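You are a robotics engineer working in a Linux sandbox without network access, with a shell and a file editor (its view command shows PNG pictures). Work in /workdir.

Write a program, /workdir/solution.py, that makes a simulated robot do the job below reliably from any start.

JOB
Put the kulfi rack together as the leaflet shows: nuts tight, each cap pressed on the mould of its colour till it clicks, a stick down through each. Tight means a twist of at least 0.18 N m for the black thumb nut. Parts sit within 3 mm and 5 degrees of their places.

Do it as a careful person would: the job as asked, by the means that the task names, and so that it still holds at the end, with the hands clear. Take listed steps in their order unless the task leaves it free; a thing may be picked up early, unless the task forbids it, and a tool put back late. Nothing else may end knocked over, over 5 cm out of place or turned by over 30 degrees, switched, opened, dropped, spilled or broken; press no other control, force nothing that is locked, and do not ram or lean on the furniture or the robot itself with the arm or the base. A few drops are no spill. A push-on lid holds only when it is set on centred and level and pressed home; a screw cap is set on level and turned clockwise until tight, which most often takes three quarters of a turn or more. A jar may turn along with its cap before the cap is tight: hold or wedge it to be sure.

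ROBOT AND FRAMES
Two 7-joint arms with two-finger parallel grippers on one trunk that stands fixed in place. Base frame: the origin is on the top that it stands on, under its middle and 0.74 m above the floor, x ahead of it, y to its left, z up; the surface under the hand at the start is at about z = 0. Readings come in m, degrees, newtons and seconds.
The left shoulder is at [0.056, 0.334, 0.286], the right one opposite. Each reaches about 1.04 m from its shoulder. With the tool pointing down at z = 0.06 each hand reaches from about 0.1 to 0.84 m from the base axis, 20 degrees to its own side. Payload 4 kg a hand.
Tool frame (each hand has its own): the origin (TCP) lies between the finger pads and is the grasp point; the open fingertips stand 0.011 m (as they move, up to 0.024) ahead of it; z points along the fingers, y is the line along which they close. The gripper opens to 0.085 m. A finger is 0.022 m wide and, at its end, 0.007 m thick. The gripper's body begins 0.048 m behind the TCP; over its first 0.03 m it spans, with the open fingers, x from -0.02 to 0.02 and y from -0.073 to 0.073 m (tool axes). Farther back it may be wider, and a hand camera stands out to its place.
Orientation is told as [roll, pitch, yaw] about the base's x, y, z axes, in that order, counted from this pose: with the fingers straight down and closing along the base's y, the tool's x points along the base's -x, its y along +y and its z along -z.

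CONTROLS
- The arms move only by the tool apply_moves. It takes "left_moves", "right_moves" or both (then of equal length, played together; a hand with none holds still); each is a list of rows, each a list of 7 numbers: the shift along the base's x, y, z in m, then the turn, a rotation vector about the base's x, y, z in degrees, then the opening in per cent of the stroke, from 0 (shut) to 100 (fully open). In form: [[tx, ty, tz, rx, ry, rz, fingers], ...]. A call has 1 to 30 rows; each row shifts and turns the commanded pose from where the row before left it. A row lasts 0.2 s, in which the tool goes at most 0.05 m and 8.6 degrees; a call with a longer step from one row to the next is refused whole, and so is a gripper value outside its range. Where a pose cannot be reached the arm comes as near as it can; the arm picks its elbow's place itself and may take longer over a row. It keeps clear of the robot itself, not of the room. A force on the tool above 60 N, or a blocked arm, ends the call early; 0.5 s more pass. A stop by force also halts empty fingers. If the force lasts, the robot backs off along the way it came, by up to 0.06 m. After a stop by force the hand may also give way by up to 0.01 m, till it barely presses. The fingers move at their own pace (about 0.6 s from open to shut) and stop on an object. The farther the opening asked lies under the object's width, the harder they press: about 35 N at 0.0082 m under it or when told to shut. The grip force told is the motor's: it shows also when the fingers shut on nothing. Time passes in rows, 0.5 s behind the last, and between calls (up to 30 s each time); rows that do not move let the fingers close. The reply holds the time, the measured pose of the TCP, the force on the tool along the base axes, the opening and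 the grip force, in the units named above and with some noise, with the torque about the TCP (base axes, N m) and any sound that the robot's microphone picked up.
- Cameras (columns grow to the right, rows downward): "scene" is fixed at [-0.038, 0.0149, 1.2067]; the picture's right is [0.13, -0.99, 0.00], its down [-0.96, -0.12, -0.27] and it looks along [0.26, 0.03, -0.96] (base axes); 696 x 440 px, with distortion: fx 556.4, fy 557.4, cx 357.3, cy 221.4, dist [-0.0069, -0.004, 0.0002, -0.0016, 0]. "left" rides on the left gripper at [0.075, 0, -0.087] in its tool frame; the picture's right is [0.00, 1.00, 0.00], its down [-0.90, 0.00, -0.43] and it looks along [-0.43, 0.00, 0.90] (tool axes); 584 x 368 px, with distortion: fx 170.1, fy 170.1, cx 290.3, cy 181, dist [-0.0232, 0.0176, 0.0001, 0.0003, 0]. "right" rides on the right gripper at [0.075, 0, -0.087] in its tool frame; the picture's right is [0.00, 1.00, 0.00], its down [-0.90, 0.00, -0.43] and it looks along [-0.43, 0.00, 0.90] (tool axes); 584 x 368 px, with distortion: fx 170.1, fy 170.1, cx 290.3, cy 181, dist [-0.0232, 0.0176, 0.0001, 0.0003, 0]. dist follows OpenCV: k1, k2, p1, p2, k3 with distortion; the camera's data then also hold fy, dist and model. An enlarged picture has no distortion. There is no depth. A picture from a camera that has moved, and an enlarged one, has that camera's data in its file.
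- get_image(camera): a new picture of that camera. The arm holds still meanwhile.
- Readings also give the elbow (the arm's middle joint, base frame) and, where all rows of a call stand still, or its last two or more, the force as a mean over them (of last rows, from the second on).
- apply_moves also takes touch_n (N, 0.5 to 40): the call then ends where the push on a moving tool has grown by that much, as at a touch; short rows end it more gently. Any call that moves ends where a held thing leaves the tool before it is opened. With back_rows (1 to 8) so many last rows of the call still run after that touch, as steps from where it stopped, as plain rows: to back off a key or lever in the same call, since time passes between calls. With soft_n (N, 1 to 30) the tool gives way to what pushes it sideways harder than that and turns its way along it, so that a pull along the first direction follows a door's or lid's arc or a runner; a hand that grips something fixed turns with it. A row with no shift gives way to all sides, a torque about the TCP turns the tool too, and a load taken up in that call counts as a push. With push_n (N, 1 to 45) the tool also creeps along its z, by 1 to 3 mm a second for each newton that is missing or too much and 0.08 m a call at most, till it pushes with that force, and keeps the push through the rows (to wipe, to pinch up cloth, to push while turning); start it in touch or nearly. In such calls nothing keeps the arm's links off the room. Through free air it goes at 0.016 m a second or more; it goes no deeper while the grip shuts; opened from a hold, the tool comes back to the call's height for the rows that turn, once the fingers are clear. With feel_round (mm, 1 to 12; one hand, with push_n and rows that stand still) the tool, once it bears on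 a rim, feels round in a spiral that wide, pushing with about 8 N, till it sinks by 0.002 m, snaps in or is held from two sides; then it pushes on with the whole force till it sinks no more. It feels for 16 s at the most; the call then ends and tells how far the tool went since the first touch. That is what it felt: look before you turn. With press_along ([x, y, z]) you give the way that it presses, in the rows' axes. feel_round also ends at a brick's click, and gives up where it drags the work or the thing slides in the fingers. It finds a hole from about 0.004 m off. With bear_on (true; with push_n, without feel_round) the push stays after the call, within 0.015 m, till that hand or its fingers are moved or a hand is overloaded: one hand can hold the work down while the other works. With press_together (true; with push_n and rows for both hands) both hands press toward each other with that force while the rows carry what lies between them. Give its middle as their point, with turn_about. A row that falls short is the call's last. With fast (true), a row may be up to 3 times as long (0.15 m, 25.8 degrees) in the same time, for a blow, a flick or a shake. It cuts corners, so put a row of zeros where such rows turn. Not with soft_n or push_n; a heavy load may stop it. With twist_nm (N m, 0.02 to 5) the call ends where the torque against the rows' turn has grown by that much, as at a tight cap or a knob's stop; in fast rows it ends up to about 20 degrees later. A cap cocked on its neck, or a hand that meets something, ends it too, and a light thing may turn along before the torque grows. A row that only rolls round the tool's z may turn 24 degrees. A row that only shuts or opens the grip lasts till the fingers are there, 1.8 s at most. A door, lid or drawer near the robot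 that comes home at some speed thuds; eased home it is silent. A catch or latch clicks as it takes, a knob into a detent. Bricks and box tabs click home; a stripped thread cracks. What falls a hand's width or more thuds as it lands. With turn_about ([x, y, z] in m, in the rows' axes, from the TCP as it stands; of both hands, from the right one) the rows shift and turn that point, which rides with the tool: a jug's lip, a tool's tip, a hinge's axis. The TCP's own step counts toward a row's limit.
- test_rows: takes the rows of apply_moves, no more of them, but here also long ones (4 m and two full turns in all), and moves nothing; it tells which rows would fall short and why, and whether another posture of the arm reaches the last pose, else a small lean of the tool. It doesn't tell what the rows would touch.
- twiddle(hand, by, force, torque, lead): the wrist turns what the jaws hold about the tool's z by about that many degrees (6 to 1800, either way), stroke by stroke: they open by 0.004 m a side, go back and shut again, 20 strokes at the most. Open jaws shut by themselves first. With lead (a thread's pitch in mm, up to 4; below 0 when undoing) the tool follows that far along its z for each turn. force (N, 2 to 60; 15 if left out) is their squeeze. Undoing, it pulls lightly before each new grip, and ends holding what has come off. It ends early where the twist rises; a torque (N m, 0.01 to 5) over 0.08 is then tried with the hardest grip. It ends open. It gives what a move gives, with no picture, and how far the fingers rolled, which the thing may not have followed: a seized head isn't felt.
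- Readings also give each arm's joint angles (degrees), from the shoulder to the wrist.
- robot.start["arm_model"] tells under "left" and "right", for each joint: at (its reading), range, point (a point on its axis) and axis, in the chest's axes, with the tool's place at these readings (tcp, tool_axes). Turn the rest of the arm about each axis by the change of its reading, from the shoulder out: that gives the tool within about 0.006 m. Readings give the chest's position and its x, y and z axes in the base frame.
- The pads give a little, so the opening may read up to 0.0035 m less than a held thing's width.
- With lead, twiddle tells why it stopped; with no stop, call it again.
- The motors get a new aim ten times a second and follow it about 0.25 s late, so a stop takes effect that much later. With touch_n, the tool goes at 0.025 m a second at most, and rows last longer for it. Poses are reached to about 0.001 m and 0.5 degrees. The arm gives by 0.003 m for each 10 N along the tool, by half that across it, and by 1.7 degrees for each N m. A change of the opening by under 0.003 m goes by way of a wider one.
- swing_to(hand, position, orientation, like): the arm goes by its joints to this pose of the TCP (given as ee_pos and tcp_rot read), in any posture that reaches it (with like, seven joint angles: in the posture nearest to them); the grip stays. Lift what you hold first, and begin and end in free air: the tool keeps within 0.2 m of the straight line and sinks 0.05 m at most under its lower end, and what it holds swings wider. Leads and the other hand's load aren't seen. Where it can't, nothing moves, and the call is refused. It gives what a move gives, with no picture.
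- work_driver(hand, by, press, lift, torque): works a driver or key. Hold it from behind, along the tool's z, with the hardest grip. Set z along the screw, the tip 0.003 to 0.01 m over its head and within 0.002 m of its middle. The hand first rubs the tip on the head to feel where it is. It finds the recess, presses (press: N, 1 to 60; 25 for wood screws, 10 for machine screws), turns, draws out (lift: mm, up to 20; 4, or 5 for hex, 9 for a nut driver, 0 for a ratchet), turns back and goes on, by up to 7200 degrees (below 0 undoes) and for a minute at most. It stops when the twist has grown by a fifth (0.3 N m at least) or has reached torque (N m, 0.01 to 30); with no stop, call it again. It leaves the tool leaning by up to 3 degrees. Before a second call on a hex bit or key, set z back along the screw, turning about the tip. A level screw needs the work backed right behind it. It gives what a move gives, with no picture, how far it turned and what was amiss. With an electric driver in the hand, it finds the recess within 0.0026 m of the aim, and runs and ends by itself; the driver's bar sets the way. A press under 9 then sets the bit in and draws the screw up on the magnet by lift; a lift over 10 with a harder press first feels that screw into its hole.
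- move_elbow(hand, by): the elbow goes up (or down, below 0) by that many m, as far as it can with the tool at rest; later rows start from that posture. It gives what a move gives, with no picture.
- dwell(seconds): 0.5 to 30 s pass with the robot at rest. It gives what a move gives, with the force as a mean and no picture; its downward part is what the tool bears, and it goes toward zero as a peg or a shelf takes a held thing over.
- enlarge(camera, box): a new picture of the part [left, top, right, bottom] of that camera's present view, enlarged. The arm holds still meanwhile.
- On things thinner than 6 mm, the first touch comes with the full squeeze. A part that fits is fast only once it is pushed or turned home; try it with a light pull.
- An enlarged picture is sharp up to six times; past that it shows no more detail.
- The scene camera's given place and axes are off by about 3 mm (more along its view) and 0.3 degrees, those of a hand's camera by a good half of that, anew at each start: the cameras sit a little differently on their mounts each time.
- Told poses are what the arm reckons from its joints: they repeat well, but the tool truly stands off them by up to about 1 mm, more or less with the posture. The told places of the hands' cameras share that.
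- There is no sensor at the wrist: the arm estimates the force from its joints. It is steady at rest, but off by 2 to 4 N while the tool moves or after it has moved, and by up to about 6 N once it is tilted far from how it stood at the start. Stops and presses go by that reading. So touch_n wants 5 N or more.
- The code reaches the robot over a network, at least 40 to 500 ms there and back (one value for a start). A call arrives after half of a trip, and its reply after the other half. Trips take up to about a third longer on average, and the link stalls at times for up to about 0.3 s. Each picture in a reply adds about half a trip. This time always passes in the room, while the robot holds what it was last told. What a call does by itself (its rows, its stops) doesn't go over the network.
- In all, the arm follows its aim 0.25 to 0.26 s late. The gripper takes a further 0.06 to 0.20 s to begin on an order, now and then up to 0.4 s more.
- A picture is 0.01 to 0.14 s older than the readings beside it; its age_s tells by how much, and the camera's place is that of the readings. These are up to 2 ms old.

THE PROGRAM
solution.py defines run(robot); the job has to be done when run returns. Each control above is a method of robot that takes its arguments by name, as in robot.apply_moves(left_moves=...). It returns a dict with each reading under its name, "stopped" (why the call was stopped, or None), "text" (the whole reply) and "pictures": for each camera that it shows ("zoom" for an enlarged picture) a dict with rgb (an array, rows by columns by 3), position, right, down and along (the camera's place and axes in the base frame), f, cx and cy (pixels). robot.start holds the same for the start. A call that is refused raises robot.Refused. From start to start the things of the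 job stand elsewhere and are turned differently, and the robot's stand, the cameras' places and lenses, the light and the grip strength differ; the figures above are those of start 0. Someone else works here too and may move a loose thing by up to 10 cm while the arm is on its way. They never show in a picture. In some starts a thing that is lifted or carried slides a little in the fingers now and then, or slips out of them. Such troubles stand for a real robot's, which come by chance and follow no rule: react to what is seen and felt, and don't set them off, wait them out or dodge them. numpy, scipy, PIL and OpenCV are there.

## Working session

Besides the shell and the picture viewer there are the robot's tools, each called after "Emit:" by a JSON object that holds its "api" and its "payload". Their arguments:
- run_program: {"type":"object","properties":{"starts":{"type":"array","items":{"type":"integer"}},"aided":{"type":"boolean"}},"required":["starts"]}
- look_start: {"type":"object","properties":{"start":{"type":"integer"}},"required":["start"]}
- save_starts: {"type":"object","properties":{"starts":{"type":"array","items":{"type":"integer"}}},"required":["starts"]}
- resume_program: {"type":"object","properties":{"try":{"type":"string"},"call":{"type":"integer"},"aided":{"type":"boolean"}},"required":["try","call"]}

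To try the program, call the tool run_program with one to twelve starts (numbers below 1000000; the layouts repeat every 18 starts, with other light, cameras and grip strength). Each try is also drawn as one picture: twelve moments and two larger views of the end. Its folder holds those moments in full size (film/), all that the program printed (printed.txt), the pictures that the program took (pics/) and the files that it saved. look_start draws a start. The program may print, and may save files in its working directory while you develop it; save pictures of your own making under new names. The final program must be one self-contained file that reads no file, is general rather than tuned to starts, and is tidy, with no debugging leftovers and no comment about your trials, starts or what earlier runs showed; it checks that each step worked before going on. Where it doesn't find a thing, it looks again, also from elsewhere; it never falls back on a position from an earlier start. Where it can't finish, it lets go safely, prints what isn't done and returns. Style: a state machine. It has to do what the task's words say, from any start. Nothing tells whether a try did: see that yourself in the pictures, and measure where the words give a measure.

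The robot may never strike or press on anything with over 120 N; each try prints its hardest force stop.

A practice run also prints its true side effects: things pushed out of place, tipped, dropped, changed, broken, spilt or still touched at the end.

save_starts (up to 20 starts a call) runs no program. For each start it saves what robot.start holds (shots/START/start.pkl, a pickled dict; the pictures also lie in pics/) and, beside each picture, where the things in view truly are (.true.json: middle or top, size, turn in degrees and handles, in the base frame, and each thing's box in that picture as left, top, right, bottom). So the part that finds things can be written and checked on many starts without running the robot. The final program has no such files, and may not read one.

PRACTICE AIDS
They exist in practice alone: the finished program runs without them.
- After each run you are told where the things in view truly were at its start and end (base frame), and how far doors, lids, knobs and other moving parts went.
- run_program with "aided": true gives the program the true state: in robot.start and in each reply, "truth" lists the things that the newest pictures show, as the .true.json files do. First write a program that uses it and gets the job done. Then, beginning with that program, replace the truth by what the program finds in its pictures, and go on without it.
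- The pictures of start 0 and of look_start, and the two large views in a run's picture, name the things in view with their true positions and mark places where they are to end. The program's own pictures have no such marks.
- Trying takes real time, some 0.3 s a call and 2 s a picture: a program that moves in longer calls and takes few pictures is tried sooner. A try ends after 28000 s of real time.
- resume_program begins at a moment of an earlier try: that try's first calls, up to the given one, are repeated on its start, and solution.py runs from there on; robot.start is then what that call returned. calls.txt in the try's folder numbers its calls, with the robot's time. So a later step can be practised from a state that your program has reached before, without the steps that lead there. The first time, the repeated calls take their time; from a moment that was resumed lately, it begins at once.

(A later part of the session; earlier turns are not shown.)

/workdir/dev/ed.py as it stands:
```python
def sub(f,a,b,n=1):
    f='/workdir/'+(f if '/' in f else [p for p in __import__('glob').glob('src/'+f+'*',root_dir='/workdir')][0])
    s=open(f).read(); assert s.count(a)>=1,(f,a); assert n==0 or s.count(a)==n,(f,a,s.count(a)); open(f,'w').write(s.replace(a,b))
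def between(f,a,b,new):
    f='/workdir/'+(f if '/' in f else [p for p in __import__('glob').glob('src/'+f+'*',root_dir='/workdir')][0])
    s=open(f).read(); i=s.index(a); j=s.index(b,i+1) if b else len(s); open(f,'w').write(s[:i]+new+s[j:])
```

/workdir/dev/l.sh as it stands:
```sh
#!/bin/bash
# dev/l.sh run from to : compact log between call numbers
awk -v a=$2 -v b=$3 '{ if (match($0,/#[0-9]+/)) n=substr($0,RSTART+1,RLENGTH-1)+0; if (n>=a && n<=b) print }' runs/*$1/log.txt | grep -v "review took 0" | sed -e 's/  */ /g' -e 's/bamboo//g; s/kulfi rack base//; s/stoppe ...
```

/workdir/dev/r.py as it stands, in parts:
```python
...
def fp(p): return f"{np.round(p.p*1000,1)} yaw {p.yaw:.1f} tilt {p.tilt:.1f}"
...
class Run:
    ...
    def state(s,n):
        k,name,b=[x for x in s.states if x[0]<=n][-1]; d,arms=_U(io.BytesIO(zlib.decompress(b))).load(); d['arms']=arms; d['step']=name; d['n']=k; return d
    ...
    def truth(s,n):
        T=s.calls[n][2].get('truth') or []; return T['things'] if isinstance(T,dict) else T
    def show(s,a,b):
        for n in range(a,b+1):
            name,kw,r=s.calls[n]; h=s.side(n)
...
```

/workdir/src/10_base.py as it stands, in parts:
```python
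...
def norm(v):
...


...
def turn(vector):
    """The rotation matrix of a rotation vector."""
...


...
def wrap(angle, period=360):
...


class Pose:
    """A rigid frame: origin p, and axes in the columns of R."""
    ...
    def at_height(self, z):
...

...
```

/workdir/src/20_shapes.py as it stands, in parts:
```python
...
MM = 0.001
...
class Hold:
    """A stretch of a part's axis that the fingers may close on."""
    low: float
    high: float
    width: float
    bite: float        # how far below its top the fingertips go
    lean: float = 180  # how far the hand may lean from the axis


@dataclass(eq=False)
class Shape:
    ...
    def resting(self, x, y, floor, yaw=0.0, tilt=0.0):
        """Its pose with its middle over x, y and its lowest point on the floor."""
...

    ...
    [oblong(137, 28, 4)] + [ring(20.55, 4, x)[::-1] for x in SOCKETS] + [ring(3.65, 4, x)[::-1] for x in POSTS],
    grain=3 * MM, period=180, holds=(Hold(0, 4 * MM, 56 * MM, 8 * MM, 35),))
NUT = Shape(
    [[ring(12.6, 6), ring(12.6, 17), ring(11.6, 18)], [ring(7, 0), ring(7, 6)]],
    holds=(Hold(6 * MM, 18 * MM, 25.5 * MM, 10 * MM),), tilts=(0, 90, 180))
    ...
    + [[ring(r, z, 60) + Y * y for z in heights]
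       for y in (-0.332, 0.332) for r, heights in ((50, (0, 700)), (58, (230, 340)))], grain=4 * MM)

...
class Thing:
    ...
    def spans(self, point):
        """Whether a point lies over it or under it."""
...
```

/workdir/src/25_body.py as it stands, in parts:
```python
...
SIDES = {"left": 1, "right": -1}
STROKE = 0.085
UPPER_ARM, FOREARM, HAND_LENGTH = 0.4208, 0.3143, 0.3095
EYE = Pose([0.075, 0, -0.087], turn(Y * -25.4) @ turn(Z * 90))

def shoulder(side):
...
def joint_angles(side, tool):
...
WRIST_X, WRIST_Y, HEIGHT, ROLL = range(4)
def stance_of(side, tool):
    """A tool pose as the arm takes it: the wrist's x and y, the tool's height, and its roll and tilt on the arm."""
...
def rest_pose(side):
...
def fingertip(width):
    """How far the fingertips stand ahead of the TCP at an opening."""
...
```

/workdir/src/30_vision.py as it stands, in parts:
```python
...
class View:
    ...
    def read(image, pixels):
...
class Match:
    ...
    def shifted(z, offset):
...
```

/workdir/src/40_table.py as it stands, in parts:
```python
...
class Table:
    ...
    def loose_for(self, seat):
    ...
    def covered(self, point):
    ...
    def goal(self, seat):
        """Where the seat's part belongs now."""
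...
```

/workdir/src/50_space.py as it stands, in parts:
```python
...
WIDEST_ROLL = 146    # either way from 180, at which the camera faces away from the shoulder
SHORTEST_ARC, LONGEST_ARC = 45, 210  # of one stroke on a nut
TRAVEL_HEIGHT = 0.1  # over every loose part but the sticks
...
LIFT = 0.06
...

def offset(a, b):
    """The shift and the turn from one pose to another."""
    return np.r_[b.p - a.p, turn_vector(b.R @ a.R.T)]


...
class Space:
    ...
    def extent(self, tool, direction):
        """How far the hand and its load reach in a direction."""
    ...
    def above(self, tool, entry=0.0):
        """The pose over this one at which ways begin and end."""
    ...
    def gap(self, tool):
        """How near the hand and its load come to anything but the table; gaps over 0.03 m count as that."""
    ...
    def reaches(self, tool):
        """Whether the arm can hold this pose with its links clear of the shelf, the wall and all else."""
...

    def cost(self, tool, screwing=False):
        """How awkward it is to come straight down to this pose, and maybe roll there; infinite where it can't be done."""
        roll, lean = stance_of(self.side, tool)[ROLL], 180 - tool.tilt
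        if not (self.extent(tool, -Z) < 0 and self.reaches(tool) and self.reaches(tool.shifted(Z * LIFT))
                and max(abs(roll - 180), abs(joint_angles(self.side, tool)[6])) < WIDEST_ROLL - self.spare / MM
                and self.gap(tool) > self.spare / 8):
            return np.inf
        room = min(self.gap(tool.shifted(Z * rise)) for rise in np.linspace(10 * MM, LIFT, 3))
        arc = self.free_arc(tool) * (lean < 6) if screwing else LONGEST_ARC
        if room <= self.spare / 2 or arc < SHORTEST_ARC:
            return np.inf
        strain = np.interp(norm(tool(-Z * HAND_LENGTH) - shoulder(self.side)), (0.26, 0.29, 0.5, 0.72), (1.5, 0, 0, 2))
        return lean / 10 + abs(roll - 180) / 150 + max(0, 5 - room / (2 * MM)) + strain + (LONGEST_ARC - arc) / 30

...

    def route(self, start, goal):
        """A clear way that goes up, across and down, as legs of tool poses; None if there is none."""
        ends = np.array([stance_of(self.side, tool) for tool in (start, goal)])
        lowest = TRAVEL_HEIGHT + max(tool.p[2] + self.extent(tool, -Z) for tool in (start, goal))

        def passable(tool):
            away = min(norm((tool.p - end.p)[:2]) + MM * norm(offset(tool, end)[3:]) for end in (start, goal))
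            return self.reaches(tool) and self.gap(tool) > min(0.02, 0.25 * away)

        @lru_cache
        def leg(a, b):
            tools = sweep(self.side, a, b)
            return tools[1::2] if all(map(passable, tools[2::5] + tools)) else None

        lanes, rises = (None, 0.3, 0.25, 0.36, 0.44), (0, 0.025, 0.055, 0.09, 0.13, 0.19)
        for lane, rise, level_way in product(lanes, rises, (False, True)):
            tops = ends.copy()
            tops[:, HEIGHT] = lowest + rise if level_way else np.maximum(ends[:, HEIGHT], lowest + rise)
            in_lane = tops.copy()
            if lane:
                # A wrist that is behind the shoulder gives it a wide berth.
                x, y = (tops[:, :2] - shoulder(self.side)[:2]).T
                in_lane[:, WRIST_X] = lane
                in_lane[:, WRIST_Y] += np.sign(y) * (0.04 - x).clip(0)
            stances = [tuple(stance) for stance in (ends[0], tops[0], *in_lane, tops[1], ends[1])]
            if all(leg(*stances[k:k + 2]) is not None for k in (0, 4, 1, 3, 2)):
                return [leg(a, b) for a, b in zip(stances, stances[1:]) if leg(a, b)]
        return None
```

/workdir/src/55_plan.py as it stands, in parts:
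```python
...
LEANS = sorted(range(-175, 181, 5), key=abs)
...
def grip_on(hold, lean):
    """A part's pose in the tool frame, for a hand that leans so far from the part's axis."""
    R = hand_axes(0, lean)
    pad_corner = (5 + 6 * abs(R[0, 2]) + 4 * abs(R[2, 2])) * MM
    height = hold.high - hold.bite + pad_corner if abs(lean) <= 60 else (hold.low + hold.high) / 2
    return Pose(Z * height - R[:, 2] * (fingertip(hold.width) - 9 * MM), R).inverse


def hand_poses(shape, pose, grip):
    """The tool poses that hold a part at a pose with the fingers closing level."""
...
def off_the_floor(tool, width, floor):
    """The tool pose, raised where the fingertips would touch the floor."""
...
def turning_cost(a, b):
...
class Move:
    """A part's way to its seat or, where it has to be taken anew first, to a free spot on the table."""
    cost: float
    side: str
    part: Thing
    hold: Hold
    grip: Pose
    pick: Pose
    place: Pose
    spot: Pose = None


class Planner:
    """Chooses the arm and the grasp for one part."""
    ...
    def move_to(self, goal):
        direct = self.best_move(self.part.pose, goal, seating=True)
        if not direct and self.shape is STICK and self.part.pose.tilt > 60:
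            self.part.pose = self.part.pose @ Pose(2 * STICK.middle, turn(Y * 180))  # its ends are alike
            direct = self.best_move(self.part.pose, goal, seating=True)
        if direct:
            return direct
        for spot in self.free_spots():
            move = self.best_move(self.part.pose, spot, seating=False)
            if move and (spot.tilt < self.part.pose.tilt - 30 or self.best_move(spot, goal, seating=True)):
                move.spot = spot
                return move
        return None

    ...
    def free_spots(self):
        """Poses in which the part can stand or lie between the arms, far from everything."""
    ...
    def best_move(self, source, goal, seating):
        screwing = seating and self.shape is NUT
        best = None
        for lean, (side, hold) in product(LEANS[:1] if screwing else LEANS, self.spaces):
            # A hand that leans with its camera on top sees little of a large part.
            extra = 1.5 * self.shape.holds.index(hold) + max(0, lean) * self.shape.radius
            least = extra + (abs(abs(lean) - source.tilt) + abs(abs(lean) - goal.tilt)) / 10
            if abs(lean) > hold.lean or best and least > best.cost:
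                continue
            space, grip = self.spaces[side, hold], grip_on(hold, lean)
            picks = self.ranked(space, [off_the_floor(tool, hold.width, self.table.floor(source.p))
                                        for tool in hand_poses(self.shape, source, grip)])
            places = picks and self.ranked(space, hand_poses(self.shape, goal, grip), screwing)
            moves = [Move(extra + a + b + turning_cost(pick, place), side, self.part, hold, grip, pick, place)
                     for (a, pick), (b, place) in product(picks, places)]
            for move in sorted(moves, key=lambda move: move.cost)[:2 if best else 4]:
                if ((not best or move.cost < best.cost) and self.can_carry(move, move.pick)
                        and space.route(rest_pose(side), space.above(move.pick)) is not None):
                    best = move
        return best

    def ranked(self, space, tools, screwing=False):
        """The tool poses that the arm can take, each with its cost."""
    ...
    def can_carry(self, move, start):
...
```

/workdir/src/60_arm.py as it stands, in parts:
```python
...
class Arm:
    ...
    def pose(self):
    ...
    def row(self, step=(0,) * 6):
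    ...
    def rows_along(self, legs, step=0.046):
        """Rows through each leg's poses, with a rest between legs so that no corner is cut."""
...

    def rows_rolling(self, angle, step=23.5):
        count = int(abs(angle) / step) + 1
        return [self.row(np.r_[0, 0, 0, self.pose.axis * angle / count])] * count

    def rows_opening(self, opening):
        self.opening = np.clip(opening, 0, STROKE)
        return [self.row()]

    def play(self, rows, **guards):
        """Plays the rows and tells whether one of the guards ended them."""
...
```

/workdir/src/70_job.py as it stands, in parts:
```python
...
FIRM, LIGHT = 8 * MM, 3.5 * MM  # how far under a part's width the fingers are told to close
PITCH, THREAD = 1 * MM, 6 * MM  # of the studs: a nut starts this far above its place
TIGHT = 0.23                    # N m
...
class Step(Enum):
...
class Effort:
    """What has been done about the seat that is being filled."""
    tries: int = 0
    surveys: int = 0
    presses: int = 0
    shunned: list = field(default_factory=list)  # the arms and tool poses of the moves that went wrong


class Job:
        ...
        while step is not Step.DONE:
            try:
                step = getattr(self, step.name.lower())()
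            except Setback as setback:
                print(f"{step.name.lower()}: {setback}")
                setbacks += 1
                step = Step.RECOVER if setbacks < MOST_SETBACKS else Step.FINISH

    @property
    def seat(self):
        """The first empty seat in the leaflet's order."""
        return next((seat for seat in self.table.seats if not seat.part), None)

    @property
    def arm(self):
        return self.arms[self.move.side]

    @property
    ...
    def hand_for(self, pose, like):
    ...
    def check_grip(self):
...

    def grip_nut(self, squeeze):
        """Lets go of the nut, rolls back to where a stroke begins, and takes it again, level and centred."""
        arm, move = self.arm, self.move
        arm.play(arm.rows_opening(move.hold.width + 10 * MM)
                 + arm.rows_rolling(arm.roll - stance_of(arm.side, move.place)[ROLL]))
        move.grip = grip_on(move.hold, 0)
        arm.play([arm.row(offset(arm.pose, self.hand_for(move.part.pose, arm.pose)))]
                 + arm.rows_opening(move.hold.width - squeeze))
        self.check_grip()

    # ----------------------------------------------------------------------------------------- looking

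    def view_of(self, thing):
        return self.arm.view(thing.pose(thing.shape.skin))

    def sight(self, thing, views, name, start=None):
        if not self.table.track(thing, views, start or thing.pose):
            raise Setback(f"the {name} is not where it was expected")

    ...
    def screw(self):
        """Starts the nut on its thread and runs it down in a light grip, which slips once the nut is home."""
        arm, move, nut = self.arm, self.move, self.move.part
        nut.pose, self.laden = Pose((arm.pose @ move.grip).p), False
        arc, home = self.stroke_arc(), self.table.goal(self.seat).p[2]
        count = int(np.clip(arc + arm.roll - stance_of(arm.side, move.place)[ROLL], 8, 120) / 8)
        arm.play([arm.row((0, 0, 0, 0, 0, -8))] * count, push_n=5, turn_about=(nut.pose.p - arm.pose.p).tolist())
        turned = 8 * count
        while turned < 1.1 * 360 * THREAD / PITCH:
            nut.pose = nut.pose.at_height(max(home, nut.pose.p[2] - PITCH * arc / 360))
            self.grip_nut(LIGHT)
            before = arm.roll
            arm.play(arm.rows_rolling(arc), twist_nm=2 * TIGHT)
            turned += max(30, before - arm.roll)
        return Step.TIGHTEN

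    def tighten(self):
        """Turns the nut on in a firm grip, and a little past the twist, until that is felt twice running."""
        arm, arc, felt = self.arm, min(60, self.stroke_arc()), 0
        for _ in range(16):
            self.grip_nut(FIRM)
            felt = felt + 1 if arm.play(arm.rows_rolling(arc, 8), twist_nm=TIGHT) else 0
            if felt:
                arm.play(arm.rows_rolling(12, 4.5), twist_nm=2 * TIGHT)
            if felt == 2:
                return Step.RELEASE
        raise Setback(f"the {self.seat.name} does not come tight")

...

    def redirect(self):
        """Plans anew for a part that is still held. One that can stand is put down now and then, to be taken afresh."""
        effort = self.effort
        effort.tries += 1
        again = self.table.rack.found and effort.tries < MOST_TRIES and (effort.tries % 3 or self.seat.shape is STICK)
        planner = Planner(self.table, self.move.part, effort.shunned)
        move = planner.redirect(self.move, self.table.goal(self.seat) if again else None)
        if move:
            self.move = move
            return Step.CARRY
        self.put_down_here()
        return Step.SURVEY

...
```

```bash
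cd /workdir; grep -v "fit pads" runs/028_start6/log.txt | cut -c1-130 | head -32; echo; grep -n "NUT\|plan\|SURVEY\|LEAFLET" runs/028_start11/log.txt | grep -v " fit " | cut -c1-150
```

```text
[0s #0] PREPARE guide
    #2 swing_to  -> [220.1 679.3 249.4] yaw -114.6 tilt 179.9 F [-0.5, -1.6, 0.9] w 0.0851 g 0.1 q3 3.9 heard None stop 
    #6 swing_to  -> [ 220.4 -680.   249.9] yaw 114.6 tilt 179.8 F [1.0, 0.3, 0.2] w 0.0851 g 0.2 q3 3.5 heard None stop 
[20s #8] SURVEY guide
    review LEAFLET bright [ 497.5 -173.3    0.2] yaw -94.1 tilt 0.0 s 0.67
    review BASE bright [276.3 -76.6   0.3] yaw -86.6 tilt 0.0 s 0.73
    review GUIDE bright [ 173.2 -392.4   19.8] yaw 87.3 tilt 0.0 s 0.88
    review BLACK_TRAY dark [239.2 233.   -0.2] yaw 90.5 tilt 0.0 s 0.68
    review BROWN_TRAY dark [ 236.8 -395.2   -0.2] yaw -92.4 tilt 0.0 s 0.57
    review CAP pink [291.6 452.3  -0.1] yaw 0.0 tilt 0.0 s 0.81
    review MOULD pink [ -0.8 182.5   0.1] yaw 0.0 tilt 0.0 s 0.55
    review CAP green [367.8 237.1  -0.2] yaw -0.0 tilt 0.0 s 0.70
    review MOULD green [218.  112.5   4.1] yaw 0.0 tilt 0.0 s 0.69
    review CAP orange [91.5 73.6  0.1] yaw 0.0 tilt 0.0 s 0.79
    review MOULD orange [216.4 292.1   3.9] yaw -0.0 tilt 0.0 s 0.78
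    review CAP blue [185.  208.2   4.1] yaw 0.0 tilt 0.0 s 0.72
    review MOULD blue [ 177.8 -136.9    0.1] yaw 0.0 tilt 0.0 s 0.56
    review STICK bamboo [ 253.4 -285.7    3.8] yaw -92.4 tilt 1.0 s 0.60
    review STICK bamboo [ 250.8 -365.1    3.8] yaw -92.4 tilt 1.3 s 0.60
    review STICK bamboo [ 247.8 -406.1    4. ] yaw -0.0 tilt 1.5 s 0.56
    review STICK bamboo [ 253.1 -323.4    3.9] yaw -92.4 tilt 1.5 s 0.58
    review NUT black [ 314.  -388.1    3.9] yaw -0.0 tilt 0.0 s 0.59
    review NUT black [ 300.1 -322.6    4. ] yaw -0.0 tilt 0.0 s 0.55
    review took 23.4
[58s #30] CHOOSE guide
    plan 0.7s None
[58s #30] SURVEY guide
    review took 3.6
[116s #54] CHOOSE guide
    plan 0.6s None
[116s #54] SURVEY guide
    review took 3.0

6:[18s #8] SURVEY guide
7:    review LEAFLET bright [ 480.3 -133.6    0. ] yaw -87.1 tilt 0.0 s 0.59
24:    review NUT black [ 301.1 -367.9    4. ] yaw -0.0 tilt 0.0 s 0.51
25:    review NUT black MISSING
28:    plan 1.9s right cost 11.1 w 0.056 pick [ 179.  -459.3   36.9] yaw 90.6 tilt 150.0 place [ 281.7 -130.9   65.9] yaw -93.2 tilt 150.0 spot None
30:    review NUT black MISSING
53:    plan 3.7s right cost 7.7 w 0.025500000000000002 pick [ 302.3 -367.5   36.5] yaw -162.3 tilt 175.0 place [480.9 180.9  32.5] yaw -135.0 tilt 175
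55:    review NUT black MISSING
70:    plan 1.2s right cost 2.3 w 0.025500000000000002 pick [480.2 180.   31.4] yaw -120.6 tilt 179.8 place [288.8 -11.5  85.2] yaw -57.1 tilt 180.0 s
72:    review NUT black MISSING
115:[290s #146] SURVEY second nut
119:    review NUT black [ 211.2 -788.7    0. ] yaw -0.0 tilt 0.0 s 0.39
122:    plan 10.1s right cost 7.8 w 0.025500000000000002 pick [ 207.1 -783.9   32.9] yaw 130.6 tilt 155.0 place [318.3 433.8  32.8] yaw -105.0 tilt 15
125:    review NUT black MISSING
128:[355s #174] SURVEY second nut
129:    review NUT black [  35.4 -403.9   -0. ] yaw -0.0 tilt 0.0 s 0.74
132:    plan 11.9s None
133:[396s #198] SURVEY second nut
136:    plan 10.8s None
137:[456s #220] SURVEY second nut
140:    plan 11.2s None
141:[506s #244] SURVEY second nut
```

```bash
cd /workdir && cat > /tmp/e.py <<'E'
exec(open('/workdir/dev/ed.py').read())
sub('20','''    lean: float = 180  # how far the hand may lean from the axis
''','''    lean: float = 180  # how far the hand may lean from the axis
    aside: float = 0   # how far from the axis, along the part's x
''')
sub('20','''    grain=3 * MM, period=180, holds=(Hold(0, 4 * MM, 56 * MM, 8 * MM, 35),))''','''    grain=3 * MM, period=180, holds=tuple(Hold(0, 4 * MM, 56 * MM, 8 * MM, 35, x * MM) for x in (0, -22, 22)))''')
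sub('55','''    return Pose(Z * height - R[:, 2]''','''    return Pose(X * hold.aside + Z * height - R[:, 2]''')
E
python /tmp/e.py; cat > /tmp/q.py <<'E'
exec(open('/workdir/dev/r.py').read())
tb=Run('028_start6').state(30)['table']; seat=tb.seats[0]; part=tb.loose_for(seat)[0]
m=Planner(tb,part,[]).move_to(tb.goal(seat)); print(m and (m.side,m.cost,m.hold,fp(m.pick)))
tb=Run('028_start11').state(198)['table']; seat=tb.seats[2]; part=tb.loose_for(seat)[0]; goal=tb.goal(seat)
P=Planner(tb,part,[]); hold=NUT.holds[0]
spots=P.free_spots(); print([s.p[:2] for s in spots[:4]])
for side in SIDES:
  sp=P.spaces[side,hold]
  for lean in range(-85,86,5):
    grip=grip_on(hold,lean); s=''
    for c,t in P.ranked(sp,[off_the_floor(t,hold.width,0) for t in hand_poses(NUT,part.pose,grip)]):
        st=stance_of(side,t); s+=f"| c{c:.1f} w{st[:2].round(2)} r{st[3]:.0f} g{sp.gap(t)*1e3:.0f} in{int(sp.route(rest_pose(side),sp.above(t)) is not None)} "
        for spot in spots[:4]:
          pl=sorted(P.ranked(sp,hand_poses(NUT,spot,grip)),key=lambda p:p[0]+turning_cost(t,p[1]))
          s+=''.join(str(int(P.can_carry(Move(0,side,part,hold,grip,t,p),t))) for _,p in pl[:3])+','
    if s: print(side[0],lean,s)
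E
OMP_NUM_THREADS=1 python /tmp/q.py | cut -c1-430
```

```text
('right', np.float64(10.001789546799765), Hold(low=0, high=0.004, width=0.056, bite=0.008, lean=35, aside=-0.022), '[ 171.9 -419.8   36.7] yaw 87.3 tilt 150.0')
[array([0.48, 0.18]), array([0.48, 0.4 ]), array([0.32, 0.44]), array([ 0.46, -0.46])]
r -45 | c5.6 w[-0.13 -0.56] r173 g9 in1 00,000,,000,| c4.5 w[-0.08 -0.6 ] r177 g14 in1 00,101,,111,| c4.5 w[-0.03 -0.62] r181 g18 in1 00,110,,111,| c4.5 w[ 0.03 -0.63] r184 g13 in1 01,110,,111,| c7.0 w[ 0.09 -0.63] r188 g7 in1 00,100,,111,
r -40 | c5.8 w[-0.12 -0.55] r173 g9 in1 00,000,,000,| c4.3 w[-0.07 -0.58] r177 g14 in1 00,100,,111,| c4.2 w[-0.02 -0.6 ] r181 g18 in1 01,100,,111,| c4.4 w[ 0.03 -0.61] r185 g12 in1 01,100,,111,| c7.2 w[ 0.08 -0.61] r189 g6 in1 00,100,,111,
r -35 | c4.9 w[-0.02 -0.58] r181 g18 in1 11,,,111,
```

```bash
cd /workdir && cat > /tmp/e.py <<'E'
exec(open('/workdir/dev/ed.py').read())
between('55','        grid = grid[np.all([norm(grid','        return [self.shape.resting(x, y, 0, heading','''        spans = np.array([norm(grid - shoulder(side)[:2]) for side in SIDES])
        room = KDTree(next(iter(self.spaces.values())).points[:, :2]).query(grid)[0]
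        free = (room > 0.04) & (spans.min(axis=0) > 0.28) & [not self.table.covered(np.r_[spot, 0]) for spot in grid]
        merits = free * (1 + room.clip(0, 0.08) - 0.2 * spans.max(axis=0).clip(0.5))
        spots, now = [], self.part.pose
        while len(spots) < 6 and merits.max() > 0:
            spots.append(grid[merits.argmax()])
            merits[norm(grid - spots[-1]) < 0.1] = 0
''')
E
python /tmp/e.py; cat > /tmp/q.py <<'E'
exec(open('/workdir/dev/r.py').read())
tb=Run('028_start11').state(198)['table']; seat=tb.seats[2]; part=tb.loose_for(seat)[0]; goal=tb.goal(seat)
P=Planner(tb,part,[]); print([s.p[:2] for s in P.free_spots()[:6]])
m=P.move_to(goal); print(m and (m.side,m.cost,fp(m.pick),fp(m.spot)))
E
OMP_NUM_THREADS=1 python /tmp/q.py | cut -c1-430; grep -n "^\[\|plan\|SETBACK" runs/028_start4/log.txt | sed -n '12,200p' | cut -c1-200 | grep -v "GRASP\|CARRY\|CHOOSE"
```

```text
[array([ 0.16, -0.04]), array([0.46, 0.16]), array([0.48, 0.26]), array([0.34, 0.42]), array([0.48, 0.36]), array([0.38, 0.24])]
('right', np.float64(9.150289783871859), '[  32.6 -413.2   31.4] yaw 73.7 tilt 140.0', '[160. -40.   0.] yaw -0.0 tilt 0.0')
52:    plan 0.8s right cost 1.4 w 0.025500000000000002 pick [ 326.  -554.5   36. ] yaw 138.9 tilt 180.0 place [152.3  -1.6  85.4] yaw -30.3 tilt 180.0 spot None
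53:[131s #58] REACH first nut
63:[170s #78] AIM first nut
70:[172s #83] INSERT first nut
72:[177s #86] SCREW first nut
85:[273s #120] TIGHTEN first nut
90:[288s #128] RELEASE first nut
92:[293s #131] VERIFY first nut
97:    plan 3.3s right cost 8.0 w 0.025500000000000002 pick [ 299.5 -645.7   32.8] yaw -155.3 tilt 155.0 place [356.8 434.5  32.8] yaw -120.0 tilt 155.0 spot [360. 440.   0.] yaw -0.0 tilt 0.0
98:[293s #133] REACH second nut
107:[330s #148] SET_DOWN second nut
111:[334s #151] RELEASE second nut
113:    plan 0.4s left cost 10.9 w 0.025500000000000002 pick [360.5 439.7  30.6] yaw -161.9 tilt 179.9 place [ 147.2 -255.3   85.6] yaw -142.5 tilt 180.0 spot None
114:[337s #153] REACH second nut
124:[370s #170] AIM second nut
131:[372s #175] INSERT second nut
133:[383s #183] SCREW second nut
187:[643s #340] TIGHTEN second nut
192:[656s #348] RELEASE second nut
193:  !! SETBACK the left arm fell short {'left': [78.8, 49.6, -5.8, 70.5, 5.1, 60.3, -109.2], 'right': [-63.6, 13.8, 2.5, 101.6, -0.6, 64.7, 0.7]}
194:[658s #350] RECOVER second nut
197:    plan 0.8s left cost 19.2 w 0.025500000000000002 pick [ 143.3 -254.5   85.6] yaw 177.4 tilt 179.8 place [ 145.9 -253.6   85.2] yaw -133.7 tilt 180.0 spot None
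198:[660s #353] REACH second nut
207:[689s #367] SCREW second nut
257:  !! SETBACK the left arm was stopped: stopped in row 2 (left hand): the held thing left the tool; the commanded pose is now the measured one {'left': [67.9, 53.2, -27.7, 70.5, 25.0, 61.9, -99.6],
258:[925s #512] RECOVER second nut
262:    plan 24.9s None
263:[927s #515] SURVEY second nut
266:    plan 22.9s None
267:[1004s #537] SURVEY second nut
270:    plan 25.5s None
271:[1072s #561] SURVEY second nut
274:    plan 25.3s None
275:[1146s #583] SURVEY second nut
278:    plan 14.4s None
279:[1216s #607] SURVEY second nut
280:[1216s #607] FINISH second nut
```

```bash
cd /workdir && dev/l.sh 028_start4 168 200 170; echo ...; dev/l.sh 028_start4 330 367 170;  cat > /tmp/q.py <<'E'
exec(open('/workdir/dev/r.py').read())
r=Run('028_start4'); r.show(347,352)
for n in sorted(r.calls):
    for t in r.truth(n):
        if 'base' in t['name'] and n>30 and n<520: print(n,t['centre'],t['yaw'],end=' | ')
E
OMP_NUM_THREADS=1 python /tmp/q.py | cut -c1-1400
```

```text
[365s #168] CARRY second nut
[370s #170] AIM second nut
 #171 fit NUT black (4, 2.5, 1) s 0.49 n 32 d [-1.5 -0.9 0.1] [ 146.8 -252.1 112.7] yaw -143.4 tilt 0.3 |  nut err [-1.3 -1.1 -3.3] tilt 0
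 #171 fit NUT black (12, 2.5, 14) s 0.49 n 31 d [-1.1 -0.5 1.1] [ 147.2 -251.7 113.7] yaw -143.4 tilt 0.2 |  nut err [-0.8 -0.8 -2.3] tilt 0
 #172 fit RACK bright (8, 8, 3) s 0.73 n 528 d [-1.3 1.5 -0.2] [ 149.2 -128.9 0.3] yaw -91.6 tilt 0.0 |  err [ 0.3 -0.9 0.6] tilt 0
 #174 fit NUT black (4, 2.5, 1) s 0.55 n 40 d [1. 1.2 0.1] [ 146.6 -252.5 82.6] yaw -142.4 tilt 0.2 |  nut err [-0.4 -0.5 -2.4] tilt 0
 #174 fit NUT black (12, 2.5, 14) s 0.57 n 39 d [1.3 1.5 0.7] [ 147.2 -252.1 83.2] yaw -142.4 tilt 1.8 |  nut err [ 0. -0.2 -1.9] tilt 0
 #175 fit RACK bright (8, 8, 3) s 0.72 n 447 d [ 0.3 0.2 -0.2] [ 149.5 -128.7 0.1] yaw -91.7 tilt 0.0 |  err [ 0.5 -0.7 0.4] tilt 0
[372s #175] INSERT second nut
 #183  {'touch_n': 7} -> [ 146.6 -254.2 92.1] yaw -142.2 tilt 179.9 F [0.1, 1.4, 3.8] w 0.0259 g 30.2 q3 -25.2  stop 
[383s #183] SCREW second nut
 #184  {'push_n': 5, 'turn_about': [-0.0005569954746091343, 0.00026376913354037024, -0.032727536235440696]} -> [ 145.4 -253.6 89. ] yaw 177.7 tilt 179.9 F [-0.7, 1.6, 2.8
 #187  {'twist_nm': 0.46} -> [ 145.7 -253.3 90.9] yaw 172.0 tilt 179.9 F [0.6, -0.8, -0.9] w 0.0252 g 12.0 q3 -38.2  stop 
 #190  {'twist_nm': 0.46} -> [ 145.2 -253.5 91. ] yaw 172.6 tilt 179.9 F [0.7, -1.8, 0.5] w 0.0259 g 12.0 q3 -37.8  stop 
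 #193  {'twist_nm': 0.46} -> [ 145.8 -253.6 89.9] yaw 172.0 tilt 179.8 F [-0.5, -1.9, -0.1] w 0.0252 g 11.8 q3 -38.2  stop 
 #196  {'twist_nm': 0.46} -> [ 145.2 -253.3 91.2] yaw 172.8 tilt 180.0 F [1.0, -0.1, -0.1] w 0.0259 g 12.0 q3 -37.9  stop 
 #199  {'twist_nm': 0.46} -> [ 145.4 -253.2 90.2] yaw 172.5 tilt 179.9 F [-0.8, 0.0, 1.3] w 0.0252 g 12.3 q3 -37.7  stop 
...
 #331  {'twist_nm': 0.46} -> [ 146.1 -253.1 85.2] yaw 172.3 tilt 179.8 F [1.1, -1.0, 1.0] w 0.0259 g 13.6 q3 -36.2  stop 
 #334  {'twist_nm': 0.46} -> [ 145.6 -253.4 85. ] yaw 172.2 tilt 179.9 F [-0.7, 2.3, -0.1] w 0.0259 g 13.6 q3 -36.5  stop 
 #337  {'twist_nm': 0.46} -> [ 147.1 -253.6 84.6] yaw 172.8 tilt 179.6 F [2.2, 0.9, 0.4] w 0.0259 g 12.7 q3 -36.0  stop 
 #340  {'twist_nm': 0.46} -> [ 146.7 -253.8 85.8] yaw 171.9 tilt 179.6 F [2.2, 0.4, 0.9] w 0.0259 g 13.3 q3 -36.3  stop 
[643s #340] TIGHTEN second nut
 #343  {'twist_nm': 0.23} -> [ 145.7 -253.2 85.3] yaw -146.2 tilt 179.7 F [-0.5, 1.6, 0.4] w 0.0252 g 30.1 q3 -4.1  stop STOP
 #344  {'twist_nm': 0.46} -> [ 145.2 -253.5 85.3] yaw -155.5 tilt 179.6 F [0.6, -0.8, -0.5] w 0.0252 g 29.7 q3 -6.1  stop STOP
 #347  {'twist_nm': 0.23} -> [ 144.4 -254. 85.6] yaw -153.4 tilt 179.8 F [-0.9, 2.9, 0.0] w 0.0252 g 29.6 q3 -5.4  stop STOP
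 #348  {'twist_nm': 0.46} -> [ 143.3 -254.5 85.6] yaw -156.0 tilt 179.8 F [1.3, 0.8, 1.8] w 0.0252 g 28.7 q3 -5.8  stop STOP
[656s #348] RELEASE second nut
 !! SETBACK the left arm fell short {'left': [78.8, 49.6, -5.8, 70.5, 5.1, 60.3, -109.2], 'right': [-63.6, 13.8, 2.5, 101.6, -0.6, 64.7, 0.7]}
[658s #350] RECOVER second nut
[660s #353] CHOOSE second nut
 plan 0.8s left cost 19.2 w 0.025500000000000002 pick [ 143.3 -254.5 85.6] yaw 177.4 tilt 179.8 place [ 145.9 -253.6 85.2] yaw -133.7 tilt 180.0 spot None
[660s #353] REACH second nut
 #355 swing_to -> [219.8 680.6 249.9] yaw -114.5 tilt 179.7 F [1.0, 0.9, -0.1] w 0.0413 g 0.0 q3 3.9  stop 
 #359 fit NUT black (8, 8, 1) s 0.52 n 101 d [ 2.8 0.6 -0.1] [ 146.1 -253.8 53.4] yaw -156.0 tilt 0.2 |  nut err [ 1.1 -0.8 0.4] tilt 0
 #359 fit NUT black (10, 10, 10) s 0.54 n 101 d [ 1.7 0.8 -2.1] [ 144.8 -253.5 51.4] yaw -156.7 tilt 1.3 |  nut err [-0. -0.6 -1.6] tilt 0
 #361 fit NUT black (8, 8, 1) s 0.53 n 101 d [ 0.2 0. -0.1] [ 146.3 -253.8 53.4] yaw -156.0 tilt 0.2 |  nut err [ 1.3 -0.8 0.4] tilt 0
 #361 fit NUT black (10, 10, 10) s 0.55 n 101 d [-0.7 0.1 -1.3] [ 145.4 -253.8 52.1] yaw -156.1 tilt 0.5 |  nut err [ 0.4 -0.7 -0.9] tilt 0
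 #363  {'touch_n': 7} -> [ 146.3 -253.8 85.3] yaw 177.3 tilt 179.6 F [1.4, 1.0, -0.2] w 0.0413 g 0.0 q3 -33.0  stop 
[687s #366] GRASP second nut
[689s #367] SCREW second nut
347 l 6 [0. 0. 0.] [  0.   0. -45.] 21 -> [ 144.4 -254.    85.6] yaw -153.4 tilt 179.8 [  79   50   -5   71    5   59 -111] F [-0.9, 2.9, 0.0] 0.0252 ['stopped in row 3 (left hand): the torque grew by the amount asked; the commanded pose is now the measured one']
348 l 3 [0. 0. 0.] [ -0.   0. -12.] 21 -> [ 143.3 -254.5   85.6] yaw -156.0 tilt 179.8 [  79   50   -6   71    5   59 -109] F [1.3, 0.8, 1.8] 0.0252 ['stopped in row 3 (left hand): the torque grew by the amount asked; the commanded pose is now the measured one']
349 l 1 [0. 0. 0.] [0. 0. 0.] 49 -> [ 143.9 -254.5   85.8] yaw -155.9 tilt 179.8 [  79   50   -6   71    5   59 -109] F [0.3, -1.7, 0.0] 0.0413 
350 l 2 [ 0.  0. 60.] [0. 0. 0.] 49 -> [ 144.1 -253.9   93.2] yaw -155.9 tilt 179.8 [  79   50   -6   70    5   60 -109] F [1.3, 0.8, -0.7] 0.0413 
351 l 1 [0. 0. 0.] [0. 0. 0.] 49 -> [ 144. -254.   93.] yaw -155.9 tilt 179.8 [  79   50   -6   70    5   60 -109] F [1.1, 0.4, -0.7] 0.0413 
352 l 2 [ 0.  0. 60.] [0. 0. 0.] 49 -> [ 144.1 -254.    93.1] yaw -155.9 tilt 179.8 [  79   50   -6   70    5   60 -109] F [1.1, 0.7, -0.4] 0.0413 
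31 [0.149, -0.125, 0.031] -91.0 | 32 [0.149, -0.125, 0.031] -91.0 | 33 [0.149, -0.125, 0.031] -91.0 | 34 [0.149, -0.125, 0.031] -91.0 | 35 [0.149, -0.125, 0.031] -91.0 | 36 [0.149, -0.125, 0.031] -91.0 | 37 [0.149, -0.125, 0.031] -91.0 | 38 [0.149, -0.125, 0.031] -91.0 | 39 [0.149, -0.125, 0.031] -91.0 | 40 [0.149, -0.125, 0.031] -91.0 | 41 [0.149, -0.125, 0.031] -91.0 | 42 [0.149, -0.125, 0.031] -91.0 | 43 [0.149, -0.125, 0.031] -91.0 | 44 [0.149, -0.125, 0.031] -91.0 | 45 [0.149, -0.125, 0.031] -91.0 | 46 [0.149, -0.125, 0.031] -91.0 | 47 [0.149, -0.125, 0.031] -91.0 | 48 [0.149, -0.125, 0.031] -91.0 | 49 [0.149, -0.125, 0.031] -91.0 | 50 [0.149, -0.125, 0.031] -91.0 | 51 [0.149, -0.125, 0.031] -91.0 | 52 [0.149, -0.125, 0.031] -91.0 | 53 [0.149, -0.125, 0.031] -91.0 | 54 [0.149, -0.125, 0.031] -91.0 | 55 [0.149, -0.125, 0.031] -91.0 | 56 [0.149, -0.125, 0.031] -91.0 | 57 [0.149, -0.125, 0.031] -91.0 | 58 [0.149, -0.125, 0.031] -91.0 | 59 [0.149, -0.125, 0.031] -91.0 | 60 [0.149, -0.125, 0.031] -91.0 | 61 [0.149, -0.125, 0.031] -91.0 | 62 [0.149, -0.125, 0.031] -91.0 | 63 [0.149, -0.125, 0.031] -91.0 | 64 [0.149, -0.125, 0.031] -91.0 | 65 [0.149, -0.125, 0.031] -91.0 | 66 [0.149, -0.125, 0.031] -91.0 | 67 [0.149, -0.125, 0.031] -91.0 | 68 [0.149, -0.125, 0.031] -91.0 | 69 [0.149, -0.125, 0.031] -91.0 | 70 [0.149, -0.125, 0.031] -91.0 | 71 [0.149, -0.125, 0.031] -91.0 | 72 [0.
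```

```bash
cd /workdir && cat > /tmp/q.py <<'E'
exec(open('/workdir/dev/r.py').read())
r=Run('028_start4'); r.show(354,358); r.show(510,514)
last=None
for n in sorted(r.calls):
    for t in r.truth(n):
        if 'base' in t['name'] and (last is None or norm(np.subtract(t['centre'],last))>.0025): print(n,t['centre'][:2],t['yaw'],end=' | '); last=t['centre']
E
OMP_NUM_THREADS=1 python /tmp/q.py | cut -c1-260
```

```text
354 l 3 [  0.    0.  126.9] [0. 0. 0.] 49 -> [ 144.1 -254.    93.1] yaw -155.9 tilt 179.8 [  79   50   -6   70    5   60 -109] F [0.4, 0.7, 0.0] 0.0413 
355 l 1 [0. 0. 0.] [0 0 0] 0 -> [219.8 680.6 249.9] yaw -114.5 tilt 179.7 [-62  14   4 101  -1  65   1] F [1.0, 0.9, -0.1] 0.0413 
356 l 16 [  79.5 -578.   -64.6] [  0.  -0. -60.] 49 -> [299.4 101.5 184.4] yaw -174.6 tilt 179.4 [  9  18 -44 116  16  52 -67] F [-0.2, 0.4, 0.0] 0.0413 
357 l 13 [-156.  -357.1  -39.7] [ 0. -0. -8.] 49 -> [ 143.6 -254.9  144.6] yaw 177.3 tilt 179.3 [ 66  51 -35  66  29  71 -97] F [-0.2, -0.4, 0.2] 0.0413 
358 enlarge
510 l 3 [0. 0. 0.] [ 0.  0. 45.] 42 -> [ 146.5 -253.3   84.1] yaw -133.3 tilt 179.5 [  84   50    5   72   -5   58 -124] F [0.3, 0.9, -0.9] 0.0357 
511 l 2 [-0.2 -0.2  1.1] [ 0. -0.  0.] 26 -> [ 143.4 -250.6   85.2] yaw -133.9 tilt 179.4 [  84   50    5   72   -5   59 -124] F [-3.2, 6.1, 2.5] 0.0252 
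512 l 2 [0. 0. 0.] [ -0.   0. -45.] 26 -> [ 148.6 -255.1   85.9] yaw -178.1 tilt 179.8 [  68   53  -28   70   25   62 -100] F [1.4, 0.4, 0.7] 0.0252 ['stopped in row 2 (left hand): the held thing left the tool; the commanded pose is now the measured one']
513 l 1 [0. 0. 0.] [0. 0. 0.] 49 -> [ 148.5 -255.1   85.9] yaw -178.1 tilt 179.8 [  68   53  -28   70   25   62 -100] F [1.3, 0.4, 0.7] 0.0413 
514 l 2 [ 0.  0. 60.] [0. 0. 0.] 49 -> [ 148.1 -254.8  146.7] yaw -178.1 tilt 179.7 [ 68  49 -28  67  23  69 -98] F [1.3, -0.5, -0.9] 0.0413 
0 [0.149, -0.125] -91.0 | 93 [0.15, -0.128] -92.0 | 96 [0.148, -0.126] -91.0 | 203 [0.149, -0.129] -92.0 | 431 [0.146, -0.13] -92.0 | 512 [0.142, -0.131] -95.0 | 
```

```bash
cd /workdir && cat > /tmp/e.py <<'E'
exec(open('/workdir/dev/ed.py').read())
sub('20','(58, (230, 340))','(62, (210, 350))')
sub('50','''SHORTEST_ARC, LONGEST_ARC = 45, 210''','''SHORTEST_ARC, LONGEST_ARC = 60, 210''')
sub('50','''def offset(a, b):''','''def screwed(tool, angle):
    """The tool pose after it has turned a nut clockwise by an angle."""
    pivot = tool(Z * (fingertip(NUT.holds[0].width) - PAD_MIDDLE))
    return Pose(pivot, turn(-Z * angle)) @ tool.shifted(-pivot)


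def offset(a, b):''')
sub('25','''STROKE = 0.085
''','''STROKE = 0.085
PAD_MIDDLE = 9 * MM  # how far behind the fingertips a part's axis is held
''')
sub('55','(fingertip(hold.width) - 9 * MM)','(fingertip(hold.width) - PAD_MIDDLE)')
between('50','    def cost(self','    def route(self','''    def admits(self, tool, gap):
        """Whether the arm can work at this pose, with such a gap round the hand."""
        rolls = stance_of(self.side, tool)[ROLL] - 180, joint_angles(self.side, tool)[6]
        return np.abs(rolls).max() < WIDEST_ROLL - self.spare / MM and self.reaches(tool) and self.gap(tool) > gap

    def cost(self, tool, screwing=False):
        """How awkward it is to come straight down to this pose, and maybe turn there; infinite where it can't be done."""
        if not (self.extent(tool, -Z) < 0 and self.admits(tool, self.spare / 8) and self.reaches(tool.shifted(Z * LIFT))):
            return np.inf
        room = min(self.gap(tool.shifted(Z * rise)) for rise in np.linspace(10 * MM, LIFT, 3))
        arc = self.free_arc(tool) if screwing else LONGEST_ARC
        if room <= self.spare / 2 or arc < SHORTEST_ARC + self.spare / MM:
            return np.inf
        roll, lean = stance_of(self.side, tool)[ROLL], 180 - tool.tilt
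        strain = np.interp(norm(tool(-Z * HAND_LENGTH) - shoulder(self.side)), (0.26, 0.29, 0.5, 0.72), (1.5, 0, 0, 2))
        turning = (LONGEST_ARC - arc) / 30 + 3 * (screwing and lean > 2)
        return lean / 10 + abs(roll - 180) / 150 + max(0, 5 - room / (2 * MM)) + strain + turning

    def free_arc(self, tool):
        """How far the hand can turn a nut clockwise from this pose."""
        arc = 0
        while arc < LONGEST_ARC and self.admits(screwed(tool, arc + 15), 6 * MM):
            arc += 15
        return arc

''')
sub('55','''    hold: Hold
    grip: Pose''','''    hold: Hold
    lean: float
    grip: Pose''')
sub('55','side, self.part, hold, grip, pick, place)','side, self.part, hold, lean, grip, pick, place)')
sub('55','product(LEANS[:1] if screwing else LEANS, self.spaces)','product(LEANS[:11] if screwing else LEANS, self.spaces)')
between('55','''        if direct:
            return direct''','    def redirect','''        # A nut is worth taking anew where that makes it much easier to turn.
        limit = np.inf if not direct else direct.cost - 2 if self.shape is NUT else 0
        for spot in self.free_spots() if limit > 2 else ():
            move = self.best_move(self.part.pose, spot, seating=False)
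            onward = move and self.best_move(spot, goal, seating=True)
            if onward and onward.cost < limit or move and not direct and spot.tilt < self.part.pose.tilt - 30:
                return replace(move, spot=spot)
        return direct

''')
between('60','    def rows_rolling','    def rows_opening','''    def rows_screwing(self, angle, step=23.5):
        """Rows that turn the hand clockwise round a nut: an upright hand only rolls, a leaning one swings."""
        tool = self.pose
        if tool.tilt < 177.5:
            angles = np.linspace(0, angle, int(abs(angle) / min(step, 8)) + 2)
            return self.rows_along([[screwed(tool, part) for part in angles[1:]]])
        count = int(abs(angle) / step) + 1
        return [self.row(np.r_[0, 0, 0, tool.axis * angle / count])] * count

''')
between('60','''    @property
    def roll(self):''','''    @property
    def elbow_offset''','')
sub('70','''    presses: int = 0
''','''    presses: int = 0
    turned: float = 0  # how far a nut has been run down
''')
between('70','    def grip_nut','    # ----------------------------------------------------------------------------------------- looking','''    def stroke_made(self):
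        """How far the hand has turned clockwise from where a stroke begins."""
        return wrap(self.move.place.yaw - self.arm.pose.yaw - LONGEST_ARC / 2) + LONGEST_ARC / 2

    def turn_back(self):
        """Lets go of the nut and turns back to where a stroke begins."""
        arm = self.arm
        arm.play(arm.rows_opening(self.move.hold.width + 10 * MM) + arm.rows_screwing(-self.stroke_made()))

    def grip_nut(self, squeeze):
        """Takes the nut anew for a stroke, square and centred."""
        arm, move = self.arm, self.move
        self.turn_back()
        move.grip = grip_on(move.hold, move.lean)
        arm.play(arm.rows_along([[self.hand_for(move.part.pose, arm.pose)]]) + arm.rows_opening(move.hold.width - squeeze))
        self.check_grip()

''')
between('70','''        count = int(np.clip(arc + arm.roll''','    def tighten','''        count = int(np.clip(arc - self.stroke_made(), 8, 120) / 8)
        arm.play([arm.row((0, 0, 0, 0, 0, -8))] * count, push_n=5, twist_nm=2 * TIGHT,
                 turn_about=(nut.pose.p - arm.pose.p).tolist())
        self.effort.turned += 8 * count
        while self.effort.turned < 1.1 * 360 * THREAD / PITCH:
            nut.pose = nut.pose.at_height(max(home, nut.pose.p[2] - PITCH * arc / 360))
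            self.grip_nut(LIGHT)
            arm.play(arm.rows_screwing(arc), twist_nm=2 * TIGHT)
            self.effort.turned += max(30, self.stroke_made())
        return Step.TIGHTEN

''')
sub('70','rows_rolling','rows_screwing',0)
E
python /tmp/e.py; grep -n "roll\b" src/*.py | head -20; sed -n '/    def screw/,/    def press/p' src/70_job.py
```

```text
src/25_body.py:30:    swivel, roll = heading(hand[:, 2]), -heading(hand[2])
src/25_body.py:32:    return np.array([-sign * bearing, first, 0, second - first, sign * swivel, angle_between(hand[2], Z), sign * roll])
src/25_body.py:39:    """A tool pose as the arm takes it: the wrist's x and y, the tool's height, and its roll and tilt on the arm."""
src/50_space.py:102:        roll, lean = stance_of(self.side, tool)[ROLL], 180 - tool.tilt
src/50_space.py:105:        return lean / 10 + abs(roll - 180) / 150 + max(0, 5 - room / (2 * MM)) + strain + turning
    def screw(self):
        """Starts the nut on its thread and runs it down in a light grip, which slips once the nut is home."""
        arm, move, nut = self.arm, self.move, self.move.part
        nut.pose, self.laden = Pose((arm.pose @ move.grip).p), False
        arc, home = self.stroke_arc(), self.table.goal(self.seat).p[2]
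        count = int(np.clip(arc - self.stroke_made(), 8, 120) / 8)
        arm.play([arm.row((0, 0, 0, 0, 0, -8))] * count, push_n=5, twist_nm=2 * TIGHT,
                 turn_about=(nut.pose.p - arm.pose.p).tolist())
        self.effort.turned += 8 * count
        while self.effort.turned < 1.1 * 360 * THREAD / PITCH:
            nut.pose = nut.pose.at_height(max(home, nut.pose.p[2] - PITCH * arc / 360))
            self.grip_nut(LIGHT)
            arm.play(arm.rows_screwing(arc), twist_nm=2 * TIGHT)
            self.effort.turned += max(30, self.stroke_made())
        return Step.TIGHTEN

    def tighten(self):
        """Turns the nut on in a firm grip, and a little past the twist, until that is felt twice running."""
        arm, arc, felt = self.arm, min(60, self.stroke_arc()), 0
        for _ in range(16):
            self.grip_nut(FIRM)
            felt = felt + 1 if arm.play(arm.rows_screwing(arc, 8), twist_nm=TIGHT) else 0
            if felt:
                arm.play(arm.rows_screwing(12, 4.5), twist_nm=2 * TIGHT)
            if felt == 2:
                return Step.RELEASE
        raise Setback(f"the {self.seat.name} does not come tight")

    def press(self):
```

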